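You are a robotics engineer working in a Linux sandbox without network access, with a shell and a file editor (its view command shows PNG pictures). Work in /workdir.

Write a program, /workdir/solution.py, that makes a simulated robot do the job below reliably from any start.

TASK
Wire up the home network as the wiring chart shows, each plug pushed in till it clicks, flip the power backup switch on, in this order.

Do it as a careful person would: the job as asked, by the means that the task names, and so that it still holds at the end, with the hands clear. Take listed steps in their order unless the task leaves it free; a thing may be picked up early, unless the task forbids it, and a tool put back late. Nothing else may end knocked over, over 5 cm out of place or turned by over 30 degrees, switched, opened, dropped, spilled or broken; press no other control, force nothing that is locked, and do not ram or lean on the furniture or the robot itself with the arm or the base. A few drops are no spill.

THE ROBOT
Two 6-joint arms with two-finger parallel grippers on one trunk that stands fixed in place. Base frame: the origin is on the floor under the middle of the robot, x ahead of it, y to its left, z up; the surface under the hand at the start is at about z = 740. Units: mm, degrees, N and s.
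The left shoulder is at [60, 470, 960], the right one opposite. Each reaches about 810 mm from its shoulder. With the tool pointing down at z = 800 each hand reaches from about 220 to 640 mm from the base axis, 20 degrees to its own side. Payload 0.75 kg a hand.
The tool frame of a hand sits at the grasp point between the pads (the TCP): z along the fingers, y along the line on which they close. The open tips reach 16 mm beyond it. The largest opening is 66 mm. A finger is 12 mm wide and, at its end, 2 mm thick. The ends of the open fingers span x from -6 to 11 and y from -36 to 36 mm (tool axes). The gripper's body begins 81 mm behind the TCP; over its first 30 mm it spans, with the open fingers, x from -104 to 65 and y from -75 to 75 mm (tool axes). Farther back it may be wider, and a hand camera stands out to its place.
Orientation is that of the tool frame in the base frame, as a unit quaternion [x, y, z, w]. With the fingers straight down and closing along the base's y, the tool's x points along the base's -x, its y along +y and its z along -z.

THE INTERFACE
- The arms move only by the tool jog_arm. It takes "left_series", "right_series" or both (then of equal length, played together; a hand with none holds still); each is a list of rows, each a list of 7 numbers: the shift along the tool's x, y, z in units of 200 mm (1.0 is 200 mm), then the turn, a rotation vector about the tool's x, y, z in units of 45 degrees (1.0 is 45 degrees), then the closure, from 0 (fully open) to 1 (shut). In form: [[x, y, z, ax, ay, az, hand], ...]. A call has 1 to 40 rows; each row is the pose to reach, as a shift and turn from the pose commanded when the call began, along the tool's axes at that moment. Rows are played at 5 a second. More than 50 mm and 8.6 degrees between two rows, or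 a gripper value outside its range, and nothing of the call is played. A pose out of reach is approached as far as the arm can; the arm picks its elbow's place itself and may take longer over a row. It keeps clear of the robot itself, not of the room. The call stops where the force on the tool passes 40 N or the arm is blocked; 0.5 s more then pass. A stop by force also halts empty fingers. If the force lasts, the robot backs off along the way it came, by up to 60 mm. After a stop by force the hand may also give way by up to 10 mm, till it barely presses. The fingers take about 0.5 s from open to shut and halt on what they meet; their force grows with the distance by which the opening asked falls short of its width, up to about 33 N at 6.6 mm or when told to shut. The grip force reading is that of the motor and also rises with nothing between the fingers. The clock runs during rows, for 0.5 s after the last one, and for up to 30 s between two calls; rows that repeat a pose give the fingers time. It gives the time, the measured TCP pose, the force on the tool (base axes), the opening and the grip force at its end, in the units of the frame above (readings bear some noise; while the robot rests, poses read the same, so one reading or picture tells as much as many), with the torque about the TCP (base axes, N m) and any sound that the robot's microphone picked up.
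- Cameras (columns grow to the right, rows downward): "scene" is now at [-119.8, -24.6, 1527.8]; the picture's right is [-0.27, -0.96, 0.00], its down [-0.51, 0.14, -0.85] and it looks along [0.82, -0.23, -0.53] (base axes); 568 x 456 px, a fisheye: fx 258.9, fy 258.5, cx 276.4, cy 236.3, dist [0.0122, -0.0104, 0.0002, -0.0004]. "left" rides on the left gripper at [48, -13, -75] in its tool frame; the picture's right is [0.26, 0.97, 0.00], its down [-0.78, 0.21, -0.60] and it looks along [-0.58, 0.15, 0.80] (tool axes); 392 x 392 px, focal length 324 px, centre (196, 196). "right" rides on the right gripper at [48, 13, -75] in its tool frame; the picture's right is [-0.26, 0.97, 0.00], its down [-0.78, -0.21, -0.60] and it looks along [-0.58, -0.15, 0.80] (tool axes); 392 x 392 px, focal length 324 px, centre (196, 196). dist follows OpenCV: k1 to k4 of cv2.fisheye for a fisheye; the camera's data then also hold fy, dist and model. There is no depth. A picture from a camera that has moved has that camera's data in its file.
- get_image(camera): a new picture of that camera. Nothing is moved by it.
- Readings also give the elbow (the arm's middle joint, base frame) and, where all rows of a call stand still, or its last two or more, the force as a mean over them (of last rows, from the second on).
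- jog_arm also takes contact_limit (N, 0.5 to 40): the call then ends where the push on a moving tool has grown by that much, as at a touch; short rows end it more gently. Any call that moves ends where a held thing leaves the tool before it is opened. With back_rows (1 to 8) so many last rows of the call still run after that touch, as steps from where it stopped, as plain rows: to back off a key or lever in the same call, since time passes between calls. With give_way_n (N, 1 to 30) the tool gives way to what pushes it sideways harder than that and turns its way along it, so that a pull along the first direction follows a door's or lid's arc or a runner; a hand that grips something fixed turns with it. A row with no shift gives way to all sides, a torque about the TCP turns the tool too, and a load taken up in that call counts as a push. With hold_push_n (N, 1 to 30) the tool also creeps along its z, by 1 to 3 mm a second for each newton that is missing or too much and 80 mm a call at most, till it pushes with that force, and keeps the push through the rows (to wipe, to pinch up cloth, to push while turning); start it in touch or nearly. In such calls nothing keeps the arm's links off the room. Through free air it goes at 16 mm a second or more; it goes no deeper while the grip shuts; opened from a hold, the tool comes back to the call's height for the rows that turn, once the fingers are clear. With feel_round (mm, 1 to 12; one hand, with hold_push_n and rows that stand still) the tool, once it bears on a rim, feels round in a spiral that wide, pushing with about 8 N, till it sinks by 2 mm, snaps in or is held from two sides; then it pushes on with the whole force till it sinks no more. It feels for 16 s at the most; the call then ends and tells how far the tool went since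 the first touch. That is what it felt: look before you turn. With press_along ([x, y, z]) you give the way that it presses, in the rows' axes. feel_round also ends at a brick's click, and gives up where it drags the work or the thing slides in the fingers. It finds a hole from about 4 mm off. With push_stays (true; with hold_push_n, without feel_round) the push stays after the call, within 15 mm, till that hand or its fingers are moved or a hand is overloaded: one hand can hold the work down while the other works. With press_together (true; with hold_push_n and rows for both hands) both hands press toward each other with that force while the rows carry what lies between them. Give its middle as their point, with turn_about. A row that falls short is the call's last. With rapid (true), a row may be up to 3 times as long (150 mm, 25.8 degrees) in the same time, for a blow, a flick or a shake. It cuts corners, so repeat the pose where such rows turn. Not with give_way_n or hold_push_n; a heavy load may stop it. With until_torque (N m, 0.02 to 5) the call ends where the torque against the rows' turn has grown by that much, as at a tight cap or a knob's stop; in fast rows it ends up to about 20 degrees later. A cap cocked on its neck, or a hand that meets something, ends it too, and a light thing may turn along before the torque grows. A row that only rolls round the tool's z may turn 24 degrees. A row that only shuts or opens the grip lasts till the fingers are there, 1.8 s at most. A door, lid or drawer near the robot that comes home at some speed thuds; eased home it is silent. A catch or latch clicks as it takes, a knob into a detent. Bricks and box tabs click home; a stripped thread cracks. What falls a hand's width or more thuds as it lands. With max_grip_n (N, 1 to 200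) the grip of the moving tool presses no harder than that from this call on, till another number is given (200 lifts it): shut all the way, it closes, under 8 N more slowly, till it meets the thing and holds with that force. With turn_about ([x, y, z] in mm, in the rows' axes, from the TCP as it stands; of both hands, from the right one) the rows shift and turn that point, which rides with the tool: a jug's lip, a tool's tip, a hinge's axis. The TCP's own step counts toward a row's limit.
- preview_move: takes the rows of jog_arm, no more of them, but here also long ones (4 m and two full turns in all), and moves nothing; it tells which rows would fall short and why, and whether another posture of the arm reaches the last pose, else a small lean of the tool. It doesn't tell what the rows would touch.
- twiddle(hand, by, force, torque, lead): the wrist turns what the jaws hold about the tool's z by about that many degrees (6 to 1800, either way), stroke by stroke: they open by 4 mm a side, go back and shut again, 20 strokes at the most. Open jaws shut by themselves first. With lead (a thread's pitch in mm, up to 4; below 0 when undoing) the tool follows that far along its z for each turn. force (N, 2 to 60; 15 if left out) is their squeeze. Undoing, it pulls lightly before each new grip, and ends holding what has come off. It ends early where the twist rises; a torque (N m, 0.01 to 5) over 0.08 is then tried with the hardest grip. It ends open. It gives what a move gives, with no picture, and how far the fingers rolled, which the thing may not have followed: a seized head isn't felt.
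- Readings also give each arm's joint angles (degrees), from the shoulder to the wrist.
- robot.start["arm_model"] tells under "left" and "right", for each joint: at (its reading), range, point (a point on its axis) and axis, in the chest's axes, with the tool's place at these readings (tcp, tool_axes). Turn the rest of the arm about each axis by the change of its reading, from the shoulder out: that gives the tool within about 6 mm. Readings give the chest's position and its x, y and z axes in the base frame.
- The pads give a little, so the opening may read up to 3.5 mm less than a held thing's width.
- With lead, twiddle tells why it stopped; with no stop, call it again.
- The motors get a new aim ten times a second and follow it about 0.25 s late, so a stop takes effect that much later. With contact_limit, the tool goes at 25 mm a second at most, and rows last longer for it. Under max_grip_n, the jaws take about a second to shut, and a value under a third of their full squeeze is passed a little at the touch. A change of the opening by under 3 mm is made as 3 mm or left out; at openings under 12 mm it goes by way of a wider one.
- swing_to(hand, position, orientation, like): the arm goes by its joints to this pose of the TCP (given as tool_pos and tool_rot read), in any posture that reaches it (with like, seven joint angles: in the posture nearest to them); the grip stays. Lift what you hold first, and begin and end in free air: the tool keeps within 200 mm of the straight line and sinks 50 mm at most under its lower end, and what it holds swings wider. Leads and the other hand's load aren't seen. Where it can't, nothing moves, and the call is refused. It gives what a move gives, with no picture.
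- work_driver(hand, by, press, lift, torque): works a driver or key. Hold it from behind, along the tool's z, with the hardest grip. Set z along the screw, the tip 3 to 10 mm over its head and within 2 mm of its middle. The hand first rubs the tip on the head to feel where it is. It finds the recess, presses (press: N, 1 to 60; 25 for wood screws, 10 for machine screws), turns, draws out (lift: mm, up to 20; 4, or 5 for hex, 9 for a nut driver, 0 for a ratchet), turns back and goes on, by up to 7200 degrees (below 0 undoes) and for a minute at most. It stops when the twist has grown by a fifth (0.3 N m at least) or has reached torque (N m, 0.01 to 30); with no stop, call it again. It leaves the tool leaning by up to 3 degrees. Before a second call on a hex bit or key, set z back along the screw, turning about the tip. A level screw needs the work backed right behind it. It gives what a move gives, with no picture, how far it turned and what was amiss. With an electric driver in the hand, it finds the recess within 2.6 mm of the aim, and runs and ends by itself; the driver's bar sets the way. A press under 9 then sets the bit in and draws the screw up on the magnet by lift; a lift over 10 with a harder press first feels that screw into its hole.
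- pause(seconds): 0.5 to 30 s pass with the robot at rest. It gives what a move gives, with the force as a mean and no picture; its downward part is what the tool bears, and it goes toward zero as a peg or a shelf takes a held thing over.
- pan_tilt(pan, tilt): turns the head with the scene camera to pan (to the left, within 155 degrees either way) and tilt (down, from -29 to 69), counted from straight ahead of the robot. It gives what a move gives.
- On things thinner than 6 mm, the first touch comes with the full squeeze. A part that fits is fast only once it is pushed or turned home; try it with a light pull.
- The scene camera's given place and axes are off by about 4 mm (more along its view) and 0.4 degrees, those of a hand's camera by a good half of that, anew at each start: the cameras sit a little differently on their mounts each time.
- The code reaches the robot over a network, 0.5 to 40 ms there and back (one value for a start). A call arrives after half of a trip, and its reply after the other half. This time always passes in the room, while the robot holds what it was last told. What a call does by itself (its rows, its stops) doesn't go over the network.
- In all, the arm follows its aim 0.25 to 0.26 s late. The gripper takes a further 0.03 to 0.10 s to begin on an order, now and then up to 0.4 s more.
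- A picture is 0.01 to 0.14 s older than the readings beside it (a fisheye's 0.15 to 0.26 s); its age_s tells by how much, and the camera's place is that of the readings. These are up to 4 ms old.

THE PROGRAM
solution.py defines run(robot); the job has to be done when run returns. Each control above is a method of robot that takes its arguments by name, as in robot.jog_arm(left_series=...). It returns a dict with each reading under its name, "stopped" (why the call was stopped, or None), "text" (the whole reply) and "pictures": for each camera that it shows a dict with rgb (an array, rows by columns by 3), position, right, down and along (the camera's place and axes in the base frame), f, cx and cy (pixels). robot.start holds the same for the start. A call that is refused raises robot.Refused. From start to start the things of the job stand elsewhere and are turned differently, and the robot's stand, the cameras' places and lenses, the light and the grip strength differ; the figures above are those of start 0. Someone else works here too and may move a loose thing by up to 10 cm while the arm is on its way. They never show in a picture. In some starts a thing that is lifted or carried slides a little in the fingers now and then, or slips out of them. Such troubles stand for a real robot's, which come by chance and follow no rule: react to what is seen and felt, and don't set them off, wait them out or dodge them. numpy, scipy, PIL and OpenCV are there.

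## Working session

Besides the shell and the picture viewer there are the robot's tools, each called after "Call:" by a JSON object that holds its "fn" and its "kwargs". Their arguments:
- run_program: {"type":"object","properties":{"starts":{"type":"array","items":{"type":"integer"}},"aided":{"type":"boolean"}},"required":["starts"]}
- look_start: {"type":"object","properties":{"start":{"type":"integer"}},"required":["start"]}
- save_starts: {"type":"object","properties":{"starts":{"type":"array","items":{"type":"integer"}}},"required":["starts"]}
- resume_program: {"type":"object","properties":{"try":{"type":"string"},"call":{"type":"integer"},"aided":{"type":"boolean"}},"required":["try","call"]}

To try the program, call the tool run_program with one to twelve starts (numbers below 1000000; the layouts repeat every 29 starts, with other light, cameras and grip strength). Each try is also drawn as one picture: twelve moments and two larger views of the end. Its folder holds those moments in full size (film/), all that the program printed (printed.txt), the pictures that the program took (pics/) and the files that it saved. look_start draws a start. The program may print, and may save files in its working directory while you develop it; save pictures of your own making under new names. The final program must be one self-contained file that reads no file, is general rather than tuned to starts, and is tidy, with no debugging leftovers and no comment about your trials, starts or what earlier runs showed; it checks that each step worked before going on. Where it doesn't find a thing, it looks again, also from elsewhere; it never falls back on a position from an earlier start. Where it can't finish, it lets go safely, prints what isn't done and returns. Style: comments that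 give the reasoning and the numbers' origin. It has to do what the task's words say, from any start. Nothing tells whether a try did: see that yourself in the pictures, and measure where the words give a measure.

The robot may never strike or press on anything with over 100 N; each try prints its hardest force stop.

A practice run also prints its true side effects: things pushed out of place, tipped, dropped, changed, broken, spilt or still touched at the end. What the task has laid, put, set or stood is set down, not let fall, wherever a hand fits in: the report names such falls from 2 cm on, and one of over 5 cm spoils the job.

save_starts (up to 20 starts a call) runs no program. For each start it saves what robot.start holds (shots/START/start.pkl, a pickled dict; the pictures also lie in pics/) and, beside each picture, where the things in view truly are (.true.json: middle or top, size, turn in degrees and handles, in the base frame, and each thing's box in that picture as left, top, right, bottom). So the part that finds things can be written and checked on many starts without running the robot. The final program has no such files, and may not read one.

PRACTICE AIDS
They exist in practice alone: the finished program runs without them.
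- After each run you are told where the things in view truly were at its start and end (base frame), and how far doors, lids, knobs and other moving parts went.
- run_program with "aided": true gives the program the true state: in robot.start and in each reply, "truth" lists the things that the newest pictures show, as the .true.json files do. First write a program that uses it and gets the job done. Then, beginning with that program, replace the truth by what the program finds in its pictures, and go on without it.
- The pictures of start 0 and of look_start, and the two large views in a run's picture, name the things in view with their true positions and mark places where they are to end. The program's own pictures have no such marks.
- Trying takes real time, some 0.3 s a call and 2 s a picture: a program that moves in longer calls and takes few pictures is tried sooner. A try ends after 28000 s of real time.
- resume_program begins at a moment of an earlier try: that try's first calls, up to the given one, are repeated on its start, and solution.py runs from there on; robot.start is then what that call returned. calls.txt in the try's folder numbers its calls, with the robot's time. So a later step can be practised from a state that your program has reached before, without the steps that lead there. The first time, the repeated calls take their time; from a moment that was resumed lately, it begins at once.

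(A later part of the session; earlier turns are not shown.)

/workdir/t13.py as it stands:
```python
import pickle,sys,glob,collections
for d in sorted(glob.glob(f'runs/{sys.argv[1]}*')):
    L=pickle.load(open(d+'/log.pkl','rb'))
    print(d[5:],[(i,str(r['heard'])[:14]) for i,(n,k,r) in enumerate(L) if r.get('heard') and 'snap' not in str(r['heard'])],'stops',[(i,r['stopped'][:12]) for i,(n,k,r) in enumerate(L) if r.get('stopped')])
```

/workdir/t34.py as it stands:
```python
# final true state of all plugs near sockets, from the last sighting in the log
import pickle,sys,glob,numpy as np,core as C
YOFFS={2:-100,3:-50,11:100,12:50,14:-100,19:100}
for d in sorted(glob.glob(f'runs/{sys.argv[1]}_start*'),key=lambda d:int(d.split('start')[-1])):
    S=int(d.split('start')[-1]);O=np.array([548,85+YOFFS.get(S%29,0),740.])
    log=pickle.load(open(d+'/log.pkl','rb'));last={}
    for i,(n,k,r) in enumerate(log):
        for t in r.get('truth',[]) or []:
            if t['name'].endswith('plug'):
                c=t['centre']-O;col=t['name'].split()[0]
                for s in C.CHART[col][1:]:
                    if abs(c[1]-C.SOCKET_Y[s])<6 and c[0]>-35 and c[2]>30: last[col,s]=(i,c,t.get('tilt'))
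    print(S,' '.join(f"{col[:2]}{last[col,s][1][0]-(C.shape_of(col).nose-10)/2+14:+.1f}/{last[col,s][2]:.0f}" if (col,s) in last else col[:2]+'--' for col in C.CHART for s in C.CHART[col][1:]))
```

```bash
cd /workdir; python t34.py 036; python t13.py 036; python tr.py 036 | cut -c1-190 | grep -v "SWITCH"; grep -H PRESS runs/036_start*/trace.txt | awk '{ if ($9>1.2 || $0 !~ /\x27\x27$/) print }' | cut -c1-140
```

```text
0 ye+0.5/90 ye-0.5/91 bl+0.0/92 bl+0.0/91 or+0.0/90 or+0.0/90 bl-0.5/91 bl-0.5/91 pu+0.5/91 pu-0.5/92 gr+0.0/91 gr+0.0/90
1 ye+0.5/90 ye-0.5/91 bl+0.0/90 bl+0.0/92 or+0.0/90 or+0.0/89 bl-0.5/91 bl-0.5/91 pu+0.5/91 pu-0.5/93 gr+0.0/91 gr+0.0/91
2 ye+0.5/90 ye-0.5/90 bl+0.0/91 bl+0.0/91 or+0.0/90 or+0.0/91 bl+0.5/90 bl+0.5/91 pu-0.5/92 pu+0.5/90 gr+0.0/91 gr+0.0/91
3 ye+0.5/90 ye-0.5/91 bl+0.0/92 bl+0.0/89 or+0.0/91 or+0.0/93 bl-0.5/91 bl-0.5/91 pu+0.5/91 pu+0.5/90 gr+0.0/91 gr+0.0/90
4 ye+0.5/90 ye-1.5/90 bl+0.0/91 bl-1.0/92 or+0.0/91 or+0.0/91 bl-0.5/91 bl+0.5/90 pu+0.5/90 pu+0.5/90 gr+0.0/90 gr+0.0/91
5 ye-0.5/90 ye-0.5/90 bl+0.0/91 bl+0.0/92 or+0.0/90 or-1.0/92 bl-0.5/90 bl+0.5/91 pu+0.5/91 pu+0.5/91 gr+0.0/91 gr+0.0/90
6 ye-0.5/90 ye-0.5/91 bl+0.0/91 bl+0.0/91 or+0.0/90 or+0.0/90 bl-0.5/91 bl+0.5/91 pu-0.5/92 pu+0.5/91 gr+0.0/91 gr+0.0/91
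7 ye-0.5/90 ye-2.5/89 bl+0.0/92 bl-1.0/93 or+0.0/91 or+0.0/91 bl-0.5/91 bl-0.5/91 pu-0.5/91 pu+0.5/91 gr+0.0/91 gr+0.0/90
10 ye-0.5/90 ye-0.5/91 bl+0.0/89 bl-2.0/89 or-1.0/92 or+0.0/90 bl-0.5/91 bl+0.5/91 pu-0.5/92 pu-0.5/91 gr+0.0/91 gr+0.0/91
12 ye+0.5/90 ye-0.5/90 bl+0.0/89 bl-1.0/88 or+0.0/91 or+0.0/90 bl-0.5/91 bl-0.5/90 pu-0.5/91 pu-0.5/91 gr+0.0/90 gr+0.0/91
13 ye-0.5/90 ye-0.5/91 bl-1.0/92 bl-1.0/93 or+0.0/91 or+0.0/91 bl-0.5/91 bl-0.5/91 pu-0.5/92 pu+0.5/90 gr+0.0/91 gr+0.0/91
15 ye+0.5/90 ye-0.5/91 bl+0.0/90 bl+0.0/91 or+0.0/92 or+0.0/91 bl-0.5/91 bl+0.5/90 pu-0.5/92 pu-0.5/93 gr+0.0/92 gr+0.0/90
036_start0 [(1029, 'click')] stops []
036_start1 [(1033, 'click')] stops []
036_start10 [(1141, 'click')] stops [(503, 'stopped in r')]
036_start12 [(1065, 'click')] stops []
036_start13 [(1114, 'click')] stops []
036_start15 [(1078, 'click')] stops []
036_start2 [(1085, 'click')] stops []
036_start3 [(845, 'pop'), (1271, 'click')] stops []
036_start4 [(1119, 'click')] stops []
036_start5 [(1038, 'click')] stops []
036_start6 [(1012, 'click')] stops []
036_start7 [(210, 'thud'), (1116, 'click')] stops []
036_start0 [1033] H 12 m 0 b 0
   [403] blue [-152 -216] yaw -7 x0.0 right p26 None room [14 14] cov 0 end 1 [-7 1 -2] lay [-160 -144] -2
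   [806] CHECK gr0.7/0.91 pu0.2/0.99 gr1.9/0.95 pu0.8/0.95 bl-0.8/0.96 bl-2.0/0.95 bl-0.6/0.97 bl-1.8/0.94 bl1.1/0.98 ye-0.5/0.98 bl0.9/0.89 bl0.4/0.85 or-0.0/0.95 or0.7/0.97 ye0.2/0.97 12
036_start1 [1037] H 12 m 0 b 0
   [409] blue [-109 -248] yaw -17 x0.0 right p26 None room [14 14] cov 0 end 1 [-18 1 -4] lay [-170 -48] 56
   [507] SWEEP blue 0 n=5
   [815] CHECK gr0.4/0.91 pu-0.0/0.98 gr0.9/0.94 pu0.9/0.96 bl1.2/0.98 bl0.4/0.98 ye-0.3/0.96 bl0.5/0.83 bl1.6/0.87 bl0.4/0.85 or0.6/0.95 or0.6/0.98 ye0.3/0.98 12
036_start2 [1089] H 12 m 3 b 0
   [48] SWEEP 0 n=11
   [709] DRAG green from call 680 right [(-231, -74, 63), (-323, -42, 66), (-326, -275, 126)] -> [(-192, -186, 40), (-248, -138, 46)]
   [861] CHECK gr0.1/0.92 pu0.1/0.98 gr-0.1/0.94 pu-0.0/0.97 bl0.8/0.98 bl1.2/0.98 ye0.2/0.96 bl1.7/0.84 bl1.3/0.86 bl1.9/0.87 or0.9/0.90 or0.5/0.95 ye0.1/1.00 12
036_start3 [1275] H 13 m 0 b 0
   [304] orange [-37 -33] yaw 34 x2.6 right p26 None room [14 14] cov 0 end 1 [33 2 -2] lay LIFT (-243, -105, 70, 0) (-138, 136, 60, -20) [-200 -80] lay [-250 128] 83
   [769] DRAG tugs green from call 749 [(-159, -62, 90)] [[-163, -153], [-184, -265]] -> [(-157, -66, 85)]
   [798] DRAG tugs green from call 776 [(-160, -62, 86)] [[-169, -163], [-176, -211]] -> [(-162, -114, 86)]
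   [822] DRAG tugs green from call 804 [(-162, -113, 86)] [[-168, -179], [-190, -265]] -> [(-161, -109, 83)]
   [825] green [-162 -108] yaw 83 x3.0 right p22 None room [2 3] cov 4 end 2 [83 1 -11] lay [-220 -112] 102
   [882] CHECK pop gr0.1/0.90 pu-0.3/0.99 pu0.7/0.95 bl0.0/0.00 bl0.0/0.00 bl0.0/0.00 bl0.0/0.00 bl-1.6/0.96 bl-0.6/0.95 bl-2.6/0.96 ye-0.6/0.94 bl2.2/0.89 bl0.6/0.86 or-0.0/0.92 or0.4/0.98 
   [882] SWEEP blue 0 n=2
   [890] DRAG tugs blue from call 891 [(-134, -205, -61)] None -> [(-134, -205, -61)]
   [971] DRAG tugs green from call 949 [(-156, -127, 85)] [[-174, -217], [-218, -322]] -> [(-188, -238, 71)]
   [1053] CHECK gr0.2/0.88 pu0.1/0.98 gr1.3/0.97 pu1.0/0.95 bl0.9/0.96 bl-1.6/0.94 bl-0.9/0.95 bl-1.5/0.97 ye-0.4/0.92 bl1.8/0.84 bl2.6/0.95 bl0.5/0.85 or-0.3/0.94 or0.5/1.00 ye-0.6/0.99 12
036_start4 [1123] H 12 m 2 b 2
   [416] blue [-164 -223] yaw -9 x0.0 right p26 None room [14 14] cov 0 end 1 [-10 2 -3] lay [-160 -176] -14
   [687] green [-107 -66] yaw 2 x0.5 right p22 -392.5 room [14 14] cov 0 end 1 [2 1 -1] lay LIFT (-220, -102, 0, -40) (-130, -432, -60, 0) [-200 -202] m b m H
   [895] CHECK gr0.1/0.95 pu-0.4/0.98 gr1.3/0.96 pu0.5/0.98 bl0.7/0.97 bl0.9/0.96 ye-0.8/0.96 ye-1.1/0.97 ye-0.9/0.96 bl0.4/0.89 bl0.2/0.85 bl-0.1/0.86 or0.4/0.96 or0.6/1.00 ye-0.9/0.98 ye-0
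036_start5 [1042] H 12 m 0 b 0
   [240] black [-248 -70] yaw -123 x0.0 left p22 66 room [1 0] cov 0 end 2 [-122 4 19] !fingers closed to 0.0 mm on 
   [457] DRAG green from call 428 right off [(-235, -164, 99), (-251, -167, 99), (-247, -47, 64)] -> [(-95, -170, -28), (-75, -105, -30)]
   [816] CHECK gr0.5/0.92 pu0.2/0.98 gr0.9/0.98 pu0.7/0.97 bl0.6/0.97 bl0.8/0.98 ye0.3/0.96 bl1.0/0.85 bl1.2/0.82 bl0.5/0.87 or0.2/0.95 or0.7/1.00 ye0.3/0.98 12
036_start6 [1016] H 12 m 2 b 0
   [791] CHECK gr0.1/0.90 pu0.3/0.99 gr1.1/0.97 pu-0.1/0.94 bl1.2/0.96 bl0.8/0.97 ye-0.4/0.97 bl0.4/0.85 bl0.3/0.85 or0.3/0.95 or0.8/0.99 ye0.2/0.98 12
036_start7 [1120] H 12 m 2 b 1
   [414] blue [-29 -196] yaw -3 x0.0 right p26 None room [14 14] cov 0 end 1 [-3 -1 -3] lay [-130 -8] 49
   [716] green [-75 -99] yaw -37 x0.5 left p26 None room [14 14] cov 0 end 1 [-37 0 1] lay LIFT (-243, -24, -70, 0) (-127, -234, -30, -40) [-200 -49] lay [-220 -232] -73
   [891] CHECK gr0.4/0.92 pu0.5/0.99 gr2.1/0.95 pu1.0/0.93 bl1.7/0.96 bl1.0/0.96 ye-1.9/0.94 ye-2.1/0.97 ye-2.0/0.94 ye-1.2/0.94 bl0.9/0.87 bl0.0/0.85 bl0.1/0.86 or0.2/0.96 or0.3/0.99 ye-0.7
036_start10 [1145] H 12 m 2 b 0
   [415] blue [-91 -247] yaw -20 x0.0 right p26 None room [14 14] cov 0 end 1 [-21 1 -2] lay [-130 -40] 31
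   [452] blue [-130 -39] yaw 33 x6.6 left p30 -22 room [14 12] cov 0 end 1 [34 1 2] s m H
   [725] green [-38 -104] yaw -14 x0.5 left p34 None room [14 14] cov 0 end 1 [-15 0 2] lay LIFT (-243, -12, -70, 0) (-138, -253, -60, -20) [-200 -37] lay [-240 -256] -81
   [923] CHECK gr0.0/0.91 pu-0.7/0.99 gr1.3/0.96 pu0.4/0.95 bl1.0/0.94 bl1.0/0.96 ye0.5/0.91 bl-0.8/0.83 bl0.8/0.89 bl0.4/0.84 bl0.5/0.89 or0.2/0.95 or0.0/0.98 ye0.0/0.99 12
036_start12 [1069] H 12 m 0 b 0
   [631] green [-90 -61] yaw 9 x0.5 left p26 None room [14 14] cov 0 end 1 [9 1 3] lay LIFT (-243, -55, -70, 0) (-138, -296, -60, -20) [-200 -80] lay [-260 -296] -88
   [673] green [-286 -14] yaw 139 x0.0 left p26 None room [14 14] cov 0 end 1 [140 1 1] lay LIFT (-243, -55, -70, 0) (-138, -296, -60, -20) [-200 -80] lay [-220 -288] -72
   [844] CHECK gr0.1/0.97 pu-0.0/0.98 gr2.0/0.94 pu0.8/0.95 bl0.7/0.95 bl0.2/0.97 ye0.8/0.93 bl0.8/0.89 bl0.2/0.85 or0.4/0.99 or0.5/0.98 ye0.5/0.98 12
036_start13 [1118] H 12 m 2 b 0
   [411] blue [-71 -195] yaw -3 x0.0 right p26 None room [14 14] cov 0 end 1 [-3 1 -2] lay [-110 -72] 21
   [558] purple [-98 -338] yaw -17 x0.0 right p22 -175 room [14 14] cov 0 end 1 [-17 1 -3] m m m H
   [756] DRAG green from call 731 right [(-326, -128, -19), (-326, -128, -19), (-278, -454, 47)] -> [(-235, -285, 78), (-302, -270, 80)]
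   [893] CHECK gr0.2/0.93 pu0.4/0.99 gr0.9/0.97 pu0.7/0.95 bl1.1/0.95 bl1.0/0.96 ye-0.1/0.97 bl-0.1/0.81 bl1.0/0.89 bl-0.1/0.84 bl-0.2/0.85 or0.5/0.95 or0.3/0.99 ye0.4/0.99 12
036_start15 [1082] H 12 m 0 b 0
   [414] blue [-166 -193] yaw 33 x0.0 right p26 None room [14 14] cov 0 end 1 [33 2 -2] lay [-160 -128] 7
   [671] green [-51 -66] yaw -12 x0.0 left p26 None room [14 14] cov 0 end 1 [-12 2 4] lay LIFT (-243, -21, -70, 0) (-138, -262, -60, -20) [-200 -46] lay [-270 -256] -72
   [856] CHECK gr-0.1/0.89 pu-0.3/0.96 gr0.9/0.98 pu0.2/0.92 bl1.4/0.92 bl0.9/0.98 ye-0.1/0.98 bl1.0/0.91 bl0.3/0.83 bl0.3/0.89 or0.7/0.97 or0.0/0.98 ye0.3/0.98 12
runs/036_start0/trace.txt:[821]   PRESS yellow 304 from 807 gap 0.0 w13.1 moved [ 0.6 -0.4 -0.1 -0.   0.9  0.4] ''
runs/036_start0/trace.txt:[838]   PRESS orange 256 from 824 gap 0.0 w10.4 moved [ 0.4 -0.4 -0.4 -0.4 -0.   1. ] ''
runs/036_start0/trace.txt:[855]   PRESS orange 185 from 841 gap 0.0 w10.4 moved [ 0.   0.1 -0.1  0.8  0.1 -0.1] ''
runs/036_start0/trace.txt:[872]   PRESS black 135 from 858 gap 0.0 w10.4 moved [ 0.3 -0.2 -0.   0.1  0.   0.1] ''
runs/036_start0/trace.txt:[889]   PRESS black 66 from 875 gap 0.0 w10.4 moved [ 0.4 -0.8 -0.2  1.1  0.1  0.1] ''
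runs/036_start0/trace.txt:[906]   PRESS yellow 22 from 892 gap 0.5 w13.1 moved [ 0.7 -0.8  0.2  0.5 -0.2 -0.3] ''
runs/036_start0/trace.txt:[923]   PRESS blue -22 from 909 gap 0.0 w13.1 moved [ 0.1 -0.7 -0.4 -0.3 -0.1  0.6] ''
runs/036_start0/trace.txt:[942]   PRESS blue -131 from 926 gap 1.3 w13.1 moved [ 1.6  0.8 -0.1 -1.2 -0.3 -0.7] ''
runs/036_start0/trace.txt:[959]   PRESS green -392.5 from 945 gap 0.0 w9.1 moved [ 0.2  0.3 -0.3 -0.6 -0.1  0.3] ''
runs/036_start0/trace.txt:[976]   PRESS purple -300 from 962 gap 0.0 w14.8 moved [ 0.4  0.2 -0.1 -0.1  0.4 -0.2] ''
runs/036_start0/trace.txt:[993]   PRESS green -219 from 979 gap 0.0 w9.1 moved [ 0.2  0.2 -0.3 -0.8 -0.1 -0.8] ''
runs/036_start0/trace.txt:[1010]   PRESS purple -175 from 996 gap 0.0 w14.8 moved [-0.2 -0.4 -0.1 -0.6 -0.4  0.7] ''
runs/036_start1/trace.txt:[830]   PRESS yellow 304 from 816 gap 0.0 w13.1 moved [0.5 0.1 0.3 0.7 0.5 0.4] ''
runs/036_start1/trace.txt:[847]   PRESS orange 256 from 833 gap 0.0 w10.3 moved [ 0.3  0.2  0.4  0.6  1.1 -0.4] ''
runs/036_start1/trace.txt:[864]   PRESS orange 185 from 850 gap 0.0 w10.3 moved [ 0.4  0.1  0.4  1.3  1.3 -0. ] ''
runs/036_start1/trace.txt:[881]   PRESS black 135 from 867 gap 0.0 w10.3 moved [ 0.2 -0.7 -0.1  0.8  0.3  0.9] ''
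runs/036_start1/trace.txt:[898]   PRESS black 66 from 884 gap 0.0 w10.3 moved [ 0.2 -0.2  0.1  0.3  0.2 -0. ] ''
runs/036_start1/trace.txt:[915]   PRESS yellow 22 from 901 gap 0.3 w13.1 moved [ 0.4 -0.3  0.2  0.7  0.2  0.7] ''
runs/036_start1/trace.txt:[932]   PRESS blue -22 from 918 gap 0.0 w13.3 moved [-0.1  0.5  0.1  1.8 -0.2 -1.2] ''
runs/036_start1/trace.txt:[951]   PRESS blue -131 from 935 gap 0.0 w13.1 moved [ 0.2 -0.  -0.3 -0.6 -1.1 -0.2] ''
runs/036_start1/trace.txt:[968]   PRESS green -392.5 from 954 gap 0.0 w9.2 moved [ 0.3  0.4  0.1 -0.2  0.2 -0.6] ''
runs/036_start1/trace.txt:[985]   PRESS purple -300 from 971 gap 0.0 w15.0 moved [ 0.2  0.2  0.5 -0.9  0.8  0.4] ''
runs/036_start1/trace.txt:[1002]   PRESS green -219 from 988 gap 0.0 w9.2 moved [ 0.   0.2 -0.4 -0.3 -0.8 -0.9] ''
runs/036_start1/trace.txt:[1019]   PRESS purple -175 from 1005 gap 0.0 w15.0 moved [-0.   0.2 -0.1 -1.6 -0.7  0.6] ''
runs/036_start10/trace.txt:[938]   PRESS yellow 304 from 924 gap 0.0 w13.2 moved [ 0.3 -0.1 -0.5 -0.3  0.1  0.1] ''
runs/036_start10/trace.txt:[955]   PRESS orange 256 from 941 gap 0.0 w10.3 moved [ 0.3  0.2 -0.2  0.2  0.1 -0.1] ''
runs/036_start10/trace.txt:[972]   PRESS orange 185 from 958 gap 0.0 w10.3 moved [ 0.3 -0.2 -0.1  0.1  0.2  0.2] ''
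runs/036_start10/trace.txt:[989]   PRESS black 135 from 975 gap 0.0 w10.6 moved [ 0.4  0.3  0.   0.1  0.9 -1.3] ''
runs/036_start10/trace.txt:[1006]   PRESS black 66 from 992 gap 0.0 w10.3 moved [ 1.5  0.1 -0.6  0.6 -0.7 -0.4] ''
runs/036_start10/trace.txt:[1023]   PRESS yellow 22 from 1009 gap 0.0 w13.2 moved [ 0.  -0.1  0.1  0.7  0.2 -0.2] ''
runs/036_start10/trace.txt:[1040]   PRESS blue -22 from 1026 gap 0.0 w13.2 moved [ 0.1 -0.2 -0.2  0.4 -0.1 -0. ] ''
runs/036_start10/trace.txt:[1059]   PRESS blue -131 from 1043 gap 0.0 w13.2 moved [ 0.2  0.9 -0.5 -0.4 -0.7 -0.6] ''
runs/036_start10/trace.txt:[1076]   PRESS green -392.5 from 1062 gap 0.0 w9.1 moved [ 0.1 -0.  -0.1 -0.8  0.2 -0. ] ''
runs/036_start10/trace.txt:[1093]   PRESS purple -300 from 1079 gap 0.7 w14.9 moved [ 0.7  0.5  0.2 -0.2  0.1  0.1] ''
runs/036_start10/trace.txt:[1110]   PRESS green -219 from 1096 gap 0.0 w9.1 moved [ 0.2  0.4  0.2 -0.1  0.2 -0.5] ''
runs/036_start10/trace.txt:[1127]   PRESS purple -175 from 1113 gap 0.0 w14.9 moved [ 0.1  0.2 -0.1 -1.8 -0.2  0.5] ''
runs/036_start12/trace.txt:[859]   PRESS yellow 304 from 845 gap 0.0 w13.2 moved [ 0.6 -0.3  0.3 -0.5  0.7  0. ] ''
runs/036_start12/trace.txt:[876]   PRESS orange 256 from 862 gap 0.0 w10.4 moved [ 0.4 -0.2  0.3 -0.4  0.7  0.3] ''
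runs/036_start12/trace.txt:[893]   PRESS orange 185 from 879 gap 0.0 w10.4 moved [0.3 0.2 0.2 0.5 0.5 0.1] ''
runs/036_start12/trace.txt:[910]   PRESS black 135 from 896 gap 0.0 w10.4 moved [ 0.5 -0.5  0.5  0.5  0.5  0.2] ''
runs/036_start12/trace.txt:[927]   PRESS black 66 from 913 gap 0.0 w10.4 moved [ 0.3  0.5 -0.2  0.5 -0.1 -0.4] ''
runs/036_start12/trace.txt:[944]   PRESS yellow 22 from 930 gap 0.0 w13.2 moved [ 0.2 -1.  -0.1  0.9 -0.1  0.2] ''
runs/036_start12/trace.txt:[961]   PRESS blue -22 from 947 gap 0.0 w13.2 moved [ 0.5 -0.6 -0.1  0.7  0.3  0. ] ''
runs/036_start12/trace.txt:[978]   PRESS blue -131 from 964 gap 0.0 w13.3 moved [ 0.  -0.1  0.2  1.7  0.  -0. ] ''
runs/036_start12/trace.txt:[997]   PRESS purple -175 from 981 gap 0.0 w14.8 moved [-0.1  0.3 -0.2 -0.5 -0.5 -0.4] ''
runs/036_start12/trace.txt:[1014]   PRESS green -392.5 from 1000 gap 0.0 w9.2 moved [ 0.3 -0.3  0.1 -0.3  0.4  0.3] ''
runs/036_start12/trace.txt:[1031]   PRESS purple -300 from 1017 gap 0.0 w14.8 moved [ 0.6  0.3 -0.3 -1.2 -0.5 -0.2] ''
runs/036_start12/trace.txt:[1048]   PRESS green -219 from 1034 gap 0.0 w9.2 moved [ 0.2 -0.4 -0.1 -0.9 -0.2  0.3] ''
runs/036_start13/trace.txt:[908]   PRESS yellow 304 from 894 gap 0.0 w13.2 moved [ 0.5 -0.2 -0.2  0.2 -0.   0.7] ''
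runs/036_start13/trace.txt:[925]   PRESS orange 256 from 911 gap 0.0 w10.4 moved [ 0.4 -0.4 -0.2 -0.2 -0.   0.5] ''
runs/036_start13/trace.txt:[942]   PRESS orange 185 from 928 gap 0.0 w10.4 moved [ 0.4  0.2  0.2  0.6  0.8 -0.7] ''
runs/036_start13/trace.txt:[959]   PRESS black 135 from 945 gap 0.1 w10.4 moved [ 0.3 -0.8  0.  -0.   0.5  0.7] ''
runs/036_start13/trace.txt:[976]   PRESS black 66 from 962 gap 0.0 w10.4 moved [ 0.4 -0.4 -0.2  0.8 -0.1 -0.1] ''
runs/036_start13/trace.txt:[993]   PRESS yellow 22 from 979 gap 0.1 w13.2 moved [ 0.4 -0.4  0.2  0.6  0.  -0.2] ''
runs/036_start13/trace.txt:[1010]   PRESS blue -22 from 996 gap 0.0 w13.2 moved [ 0.2 -0.3 -0.1  0.4 -0.1  0.4] ''
runs/036_start13/trace.txt:[1029]   PRESS blue -131 from 1013 gap 0.0 w13.2 moved [ 0.  -0.1 -0.2 -1.3 -0.5  0.6] ''
runs/036_start13/trace.txt:[1046]   PRESS green -392.5 from 1032 gap 0.0 w9.2 moved [ 0.6 -0.1  0.1 -0.5  0.5 -0.2] ''
runs/036_start13/trace.txt:[1063]   PRESS purple -300 from 1049 gap 0.0 w14.8 moved [ 0.5 -0.1  0.1 -0.3  0.2  0.5] ''
runs/036_start13/trace.txt:[1080]   PRESS green -219 from 1066 gap 0.0 w9.2 moved [ 0.1 -0.1 -0.1 -0.9 -0.3  0.3] ''
runs/036_start13/trace.txt:[1097]   PRESS purple -175 from 1083 gap 0.0 w14.8 moved [ 0.2  0.6  0.2 -0.3  0.1  0.4] ''
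runs/036_start15/trace.txt:[871]   PRESS yellow 304 from 857 gap 0.0 w13.3 moved [ 0.2  0.1 -0.4  1.2 -0.1 -0.2] ''
runs/036_start15/trace.txt:[888]   PRESS orange 256 from 874 gap 0.0 w10.4 moved [ 0.4  0.  -0.  -0.4  0.1  0.2] ''
runs/036_start15/trace.txt:[905]   PRESS orange 185 from 891 gap 0.0 w10.4 moved [ 0.1 -0.6 -0.4  0.8 -0.3  0.5] ''
runs/036_start15/trace.txt:[922]   PRESS black 135 from 908 gap 0.0 w10.4 moved [ 0.8 -0.8 -0.1  0.1 -0.   0. ] ''
runs/036_start15/trace.txt:[939]   PRESS black 66 from 925 gap 0.0 w10.4 moved [ 0.4 -0.6  0.   0.4  0.3 -0. ] ''
runs/036_start15/trace.txt:[956]   PRESS yellow 22 from 942 gap 0.1 w13.3 moved [ 0.7 -0.7 -0.1  0.7 -0.1  0. ] ''
runs/036_start15/trace.txt:[973]   PRESS blue -22 from 959 gap 0.0 w13.3 moved [ 0.  -0.5 -0.1  1.3 -0.4  0. ] ''
runs/036_start15/trace.txt:[992]   PRESS blue -131 from 976 gap 0.0 w13.3 moved [ 0.4  0.1  0.  -1.3  0.3  0.7] ''
runs/036_start15/trace.txt:[1009]   PRESS green -392.5 from 995 gap 0.1 w9.3 moved [ 0.5  0.3  0.   0.2  0.7 -0.1] ''
runs/036_start15/trace.txt:[1026]   PRESS purple -300 from 1012 gap 0.3 w14.8 moved [ 0.3  0.1 -0.1 -0.5 -0.2 -0.1] ''
runs/036_start15/trace.txt:[1043]   PRESS green -219 from 1029 gap 0.0 w9.3 moved [ 0.5  0.6  0.3 -0.6  0.3  0. ] ''
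runs/036_start15/trace.txt:[1060]   PRESS purple -175 from 1046 gap 0.0 w14.8 moved [ 0.7  0.8 -0.2  0.3 -0.  -0.2] ''
runs/036_start2/trace.txt:[876]   PRESS yellow 304 from 862 gap 0.0 w13.3 moved [ 0.2 -0.4 -0.   0.4 -0.2  0.4] ''
runs/036_start2/trace.txt:[893]   PRESS orange 256 from 879 gap 0.0 w10.5 moved [ 0.7  0.3  0.3  0.8  0.5 -1.4] ''
runs/036_start2/trace.txt:[910]   PRESS orange 185 from 896 gap 0.0 w10.5 moved [ 0.3 -0.3 -0.1  0.4  0.2  0.4] ''
runs/036_start2/trace.txt:[927]   PRESS black 135 from 913 gap 0.0 w10.5 moved [ 0.4  0.3 -0.1  0.6 -0.2 -0.8] ''
runs/036_start2/trace.txt:[944]   PRESS black 66 from 930 gap 0.0 w10.5 moved [ 0.1 -0.3  0.   0.3 -0.1  0.1] ''
runs/036_start2/trace.txt:[961]   PRESS yellow 22 from 947 gap 0.0 w13.3 moved [ 0.2 -1.6  0.2  1.1 -0.   1.6] ''
runs/036_start2/trace.txt:[980]   PRESS blue -22 from 964 gap 0.0 w13.3 moved [ 0.7  0.4 -0.2 -0.2 -0.3  0.6] ''
runs/036_start2/trace.txt:[997]   PRESS green -392.5 from 983 gap 0.0 w9.3 moved [ 0.5  0.1  0.2 -0.3  1.2  0.2] ''
runs/036_start2/trace.txt:[1014]   PRESS purple -300 from 1000 gap 0.0 w14.9 moved [ 1.1  0.5  0.4 -0.   0.9  0.1] ''
runs/036_start2/trace.txt:[1031]   PRESS green -219 from 1017 gap 0.1 w9.3 moved [ 0.3  0.3  0.1 -0.1  0.4  0.1] ''
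runs/036_start2/trace.txt:[1048]   PRESS purple -175 from 1034 gap 0.0 w14.9 moved [ 0.2 -0.3  0.1 -0.6  0.1  0.4] ''
runs/036_start2/trace.txt:[1065]   PRESS blue -131 from 1051 gap 0.0 w13.3 moved [ 0.2 -0.2 -0.  -0.3  0.   0.6] ''
runs/036_start3/trace.txt:[1068]   PRESS yellow 304 from 1054 gap 0.6 w13.3 moved [ 1.4 -0.2 -0.3  0.6 -0.3  0.8] ''
runs/036_start3/trace.txt:[1085]   PRESS orange 256 from 1071 gap 0.0 w10.4 moved [ 0.2 -0.2 -0.1  0.5  0.4  0.9] ''
runs/036_start3/trace.txt:[1102]   PRESS orange 185 from 1088 gap 0.3 w10.4 moved [ 0.1  0.   0.2  0.2  0.8 -0.1] ''
runs/036_start3/trace.txt:[1119]   PRESS black 135 from 1105 gap 0.0 w10.4 moved [-0.  -0.1 -0.2  0.1 -0.3  0.3] ''
runs/036_start3/trace.txt:[1136]   PRESS black 66 from 1122 gap 0.0 w10.4 moved [ 0.1 -0.2 -0.3  0.3 -0.2  0.1] ''
runs/036_start3/trace.txt:[1153]   PRESS yellow 22 from 1139 gap 0.4 w13.3 moved [ 1.2 -0.3  0.3  1.7  0.1  1.1] ''
runs/036_start3/trace.txt:[1170]   PRESS blue -22 from 1156 gap 1.5 w13.3 moved [ 2.5 -0.5 -0.5  0.7 -0.7  0.5] ''
runs/036_start3/trace.txt:[1189]   PRESS blue -131 from 1173 gap 0.0 w13.3 moved [ 0.2 -0.2 -0.2 -0.7 -0.2  0.4] ''
runs/036_start3/trace.txt:[1206]   PRESS green -392.5 from 1192 gap 0.0 w9.2 moved [ 0.3  0.2  0.3 -0.3  1.1  0.1] ''
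runs/036_start3/trace.txt:[1223]   PRESS purple -300 from 1209 gap 0.0 w14.8 moved [ 0.4 -0.1  0.   0.5  0.8  0.6] ''
runs/036_start3/trace.txt:[1240]   PRESS green -219 from 1226 gap 0.0 w9.2 moved [ 0.4  0.2  0.5 -0.8  0.8  0.1] ''
runs/036_start3/trace.txt:[1257]   PRESS purple -175 from 1243 gap 0.0 w14.8 moved [ 0.5  0.2  0.1 -0.1  0.1  0.2] ''
runs/036_start4/trace.txt:[910]   PRESS yellow 304 from 896 gap 0.9 w13.1 moved [ 1.5 -0.5 -0.3  0.2  0.1  0.3] ''
runs/036_start4/trace.txt:[927]   PRESS orange 256 from 913 gap 0.0 w10.4 moved [ 0.1  0.   0.1 -0.1 -0.  -0.1] ''
runs/036_start4/trace.txt:[944]   PRESS orange 185 from 930 gap 0.0 w10.4 moved [-0.1 -0.5 -0.1  0.8  0.2 -0.3] ''
runs/036_start4/trace.txt:[961]   PRESS black 135 from 947 gap 0.0 w10.4 moved [ 0.6 -0.4 -0.1 -0.1  0.5 -0.2] ''
runs/036_start4/trace.txt:[978]   PRESS black 66 from 964 gap 0.0 w10.4 moved [ 0.5 -0.4 -0.2  0.2 -0.  -0.1] ''
runs/036_start4/trace.txt:[995]   PRESS yellow 22 from 981 gap 0.9 w13.1 moved [ 1.3 -0.9 -0.1  0.5  0.1  0.1] ''
runs/036_start4/trace.txt:[1012]   PRESS blue -22 from 998 gap 0.0 w13.1 moved [ 0.1 -0.  -0.3  0.8 -0.6 -0.4] ''
runs/036_start4/trace.txt:[1031]   PRESS blue -131 from 1015 gap 0.0 w13.1 moved [ 0.1  0.9 -0.  -0.6 -0.2 -0.7] ''
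runs/036_start4/trace.txt:[1048]   PRESS green -392.5 from 1034 gap 0.0 w9.3 moved [ 0.2 -0.3  0.6 -0.4  0.8  0.8] ''
runs/036_start4/trace.txt:[1065]   PRESS purple -300 from 1051 gap 0.4 w14.7 moved [ 0.6  0.7 -0.1  0.2  0.  -0.3] ''
runs/036_start4/trace.txt:[1082]   PRESS green -219 from 1068 gap 0.0 w9.1 moved [-0.1  0.6 -0.2 -0.8 -0.4 -0. ] ''
runs/036_start4/trace.txt:[1099]   PRESS purple -175 from 1085 gap 0.0 w14.7 moved [ 0.3  0.1  0.2 -0.8  0.3  0.2] ''
runs/036_start5/trace.txt:[831]   PRESS yellow 304 from 817 gap 0.0 w13.3 moved [ 0.2  0.2  0.1 -0.2  0.7 -1.1] ''
runs/036_start5/trace.txt:[848]   PRESS orange 256 from 834 gap 0.0 w10.4 moved [ 0.3 -0.4  0.1 -0.3  1.5  0.2] ''
runs/036_start5/trace.txt:[865]   PRESS orange 185 from 851 gap 0.0 w10.4 moved [ 0.4 -0.8 -0.5  0.8 -0.3  0.4] ''
runs/036_start5/trace.txt:[882]   PRESS black 135 from 868 gap 0.0 w10.4 moved [ 0.2  0.2 -0.2  0.9 -0.  -1. ] ''
runs/036_start5/trace.txt:[899]   PRESS black 66 from 885 gap 0.0 w10.4 moved [ 0.5 -0.7  0.1  0.8  0.3  0. ] ''
runs/036_start5/trace.txt:[916]   PRESS yellow 22 from 902 gap 0.0 w13.3 moved [ 0.1 -0.7 -0.3  0.4 -0.2  0.3] ''
runs/036_start5/trace.txt:[933]   PRESS blue -22 from 919 gap 0.0 w13.3 moved [-0.4 -0.7 -0.6  1.4 -0.9  0. ] ''
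runs/036_start5/trace.txt:[952]   PRESS blue -131 from 936 gap 0.0 w13.3 moved [ 0.3  0.8 -0.4  0.1 -0.2 -0.6] ''
runs/036_start5/trace.txt:[969]   PRESS green -392.5 from 955 gap 0.0 w9.3 moved [-0.2  0.2 -0.4 -0.5 -0.2 -0.4] ''
runs/036_start5/trace.txt:[986]   PRESS purple -300 from 972 gap 0.0 w14.8 moved [ 0.3  0.1 -0.1 -0.8  0.6  0.1] ''
runs/036_start5/trace.txt:[1003]   PRESS green -219 from 989 gap 0.0 w9.3 moved [ 0.1 -0.  -0.1 -1.1  0.2  0.3] ''
runs/036_start5/trace.txt:[1020]   PRESS purple -175 from 1006 gap 0.0 w14.8 moved [ 0.  -0.  -0.4 -0.9 -0.8  0. ] ''
runs/036_start6/trace.txt:[806]   PRESS yellow 304 from 792 gap 0.0 w13.2 moved [ 0.5 -0.  -0.  -0.6  0.4  0.6] ''
runs/036_start6/trace.txt:[823]   PRESS orange 256 from 809 gap 0.0 w10.5 moved [ 0.6 -0.5 -0.2  0.3  0.6  0.3] ''
runs/036_start6/trace.txt:[840]   PRESS orange 185 from 826 gap 0.0 w10.5 moved [ 0.6 -0.3 -0.1 -0.3  0.7 -0.2] ''
runs/036_start6/trace.txt:[857]   PRESS black 135 from 843 gap 0.0 w10.5 moved [ 0.2  0.   0.   0.8  0.2 -0.7] ''
runs/036_start6/trace.txt:[874]   PRESS black 66 from 860 gap 0.0 w10.5 moved [ 0.2  0.   0.   0.  -0.   0.6] ''
runs/036_start6/trace.txt:[891]   PRESS yellow 22 from 877 gap 0.4 w13.2 moved [ 0.4 -1.1  0.   0.7  0.1  0.8] ''
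runs/036_start6/trace.txt:[908]   PRESS blue -22 from 894 gap 0.0 w13.2 moved [-0.1 -0.5 -0.1  0.6 -0.4  0.8] ''
runs/036_start6/trace.txt:[927]   PRESS blue -131 from 911 gap 0.0 w13.2 moved [ 0.2  0.2  0.1 -0.6  0.2  0.2] ''
runs/036_start6/trace.txt:[944]   PRESS green -392.5 from 930 gap 0.0 w9.2 moved [ 0.1  0.6 -0.3 -0.5  0.  -0.7] ''
runs/036_start6/trace.txt:[961]   PRESS purple -300 from 947 gap 0.0 w14.7 moved [ 0.3  0.5  0.1 -0.1  0.6 -0.4] ''
runs/036_start6/trace.txt:[978]   PRESS green -219 from 964 gap 0.0 w9.2 moved [ 0.1  0.2 -0.2 -2.4 -0.4  0.5] ''
runs/036_start6/trace.txt:[995]   PRESS purple -175 from 981 gap 0.1 w14.7 moved [ 1.   0.4  0.2 -1.4  0.3  0. ] ''
runs/036_start7/trace.txt:[906]   PRESS yellow 304 from 892 gap 0.7 w13.2 moved [ 1.2 -0.1 -0.1  0.1 -0.2  0.3] ''
runs/036_start7/trace.txt:[923]   PRESS orange 256 from 909 gap 0.0 w10.5 moved [ 0.3 -0.3 -0.1 -0.   0.1  0.2] ''
runs/036_start7/trace.txt:[940]   PRESS orange 185 from 926 gap 0.0 w10.5 moved [ 0.3  0.2  0.2  0.3  0.5 -0.4] ''
runs/036_start7/trace.txt:[957]   PRESS black 135 from 943 gap 0.0 w10.5 moved [ 0.5 -0.5  0.1  1.   0.5  0.2] ''
runs/036_start7/trace.txt:[974]   PRESS black 66 from 960 gap 0.0 w10.5 moved [ 0.3 -0.  -0.   0.5  0.1  0.3] ''
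runs/036_start7/trace.txt:[994]   PRESS yellow 22 from 977 gap 1.9 w13.2 moved [ 2.5  0.6 -0.2  1.  -0.6 -0.5] ''
runs/036_start7/trace.txt:[1011]   PRESS blue -22 from 997 gap 0.0 w13.2 moved [ 0.1 -0.1 -0.1  0.5 -0.1 -0.2] ''
runs/036_start7/trace.txt:[1030]   PRESS blue -131 from 1014 gap 0.0 w13.2 moved [ 0.1  0.6 -0.  -0.6  0.2 -0.3] ''
runs/036_start7/trace.txt:[1047]   PRESS green -392.5 from 1033 gap 0.0 w9.2 moved [ 0.4  0.2 -0.1 -0.   0.3  0.1] ''
runs/036_start7/trace.txt:[1064]   PRESS purple -300 from 1050 gap 0.0 w14.8 moved [ 0.4  0.2  0.  -0.6  0.4  0.2] ''
runs/036_start7/trace.txt:[1081]   PRESS green -219 from 1067 gap 0.0 w9.2 moved [-0.2  0.3 -0.6 -0.1 -0.2 -0. ] ''
runs/036_start7/trace.txt:[1098]   PRESS purple -175 from 1084 gap 0.0 w15.0 moved [ 0.4  0.8 -0.2  0.  -0.6 -0.7] ''
```

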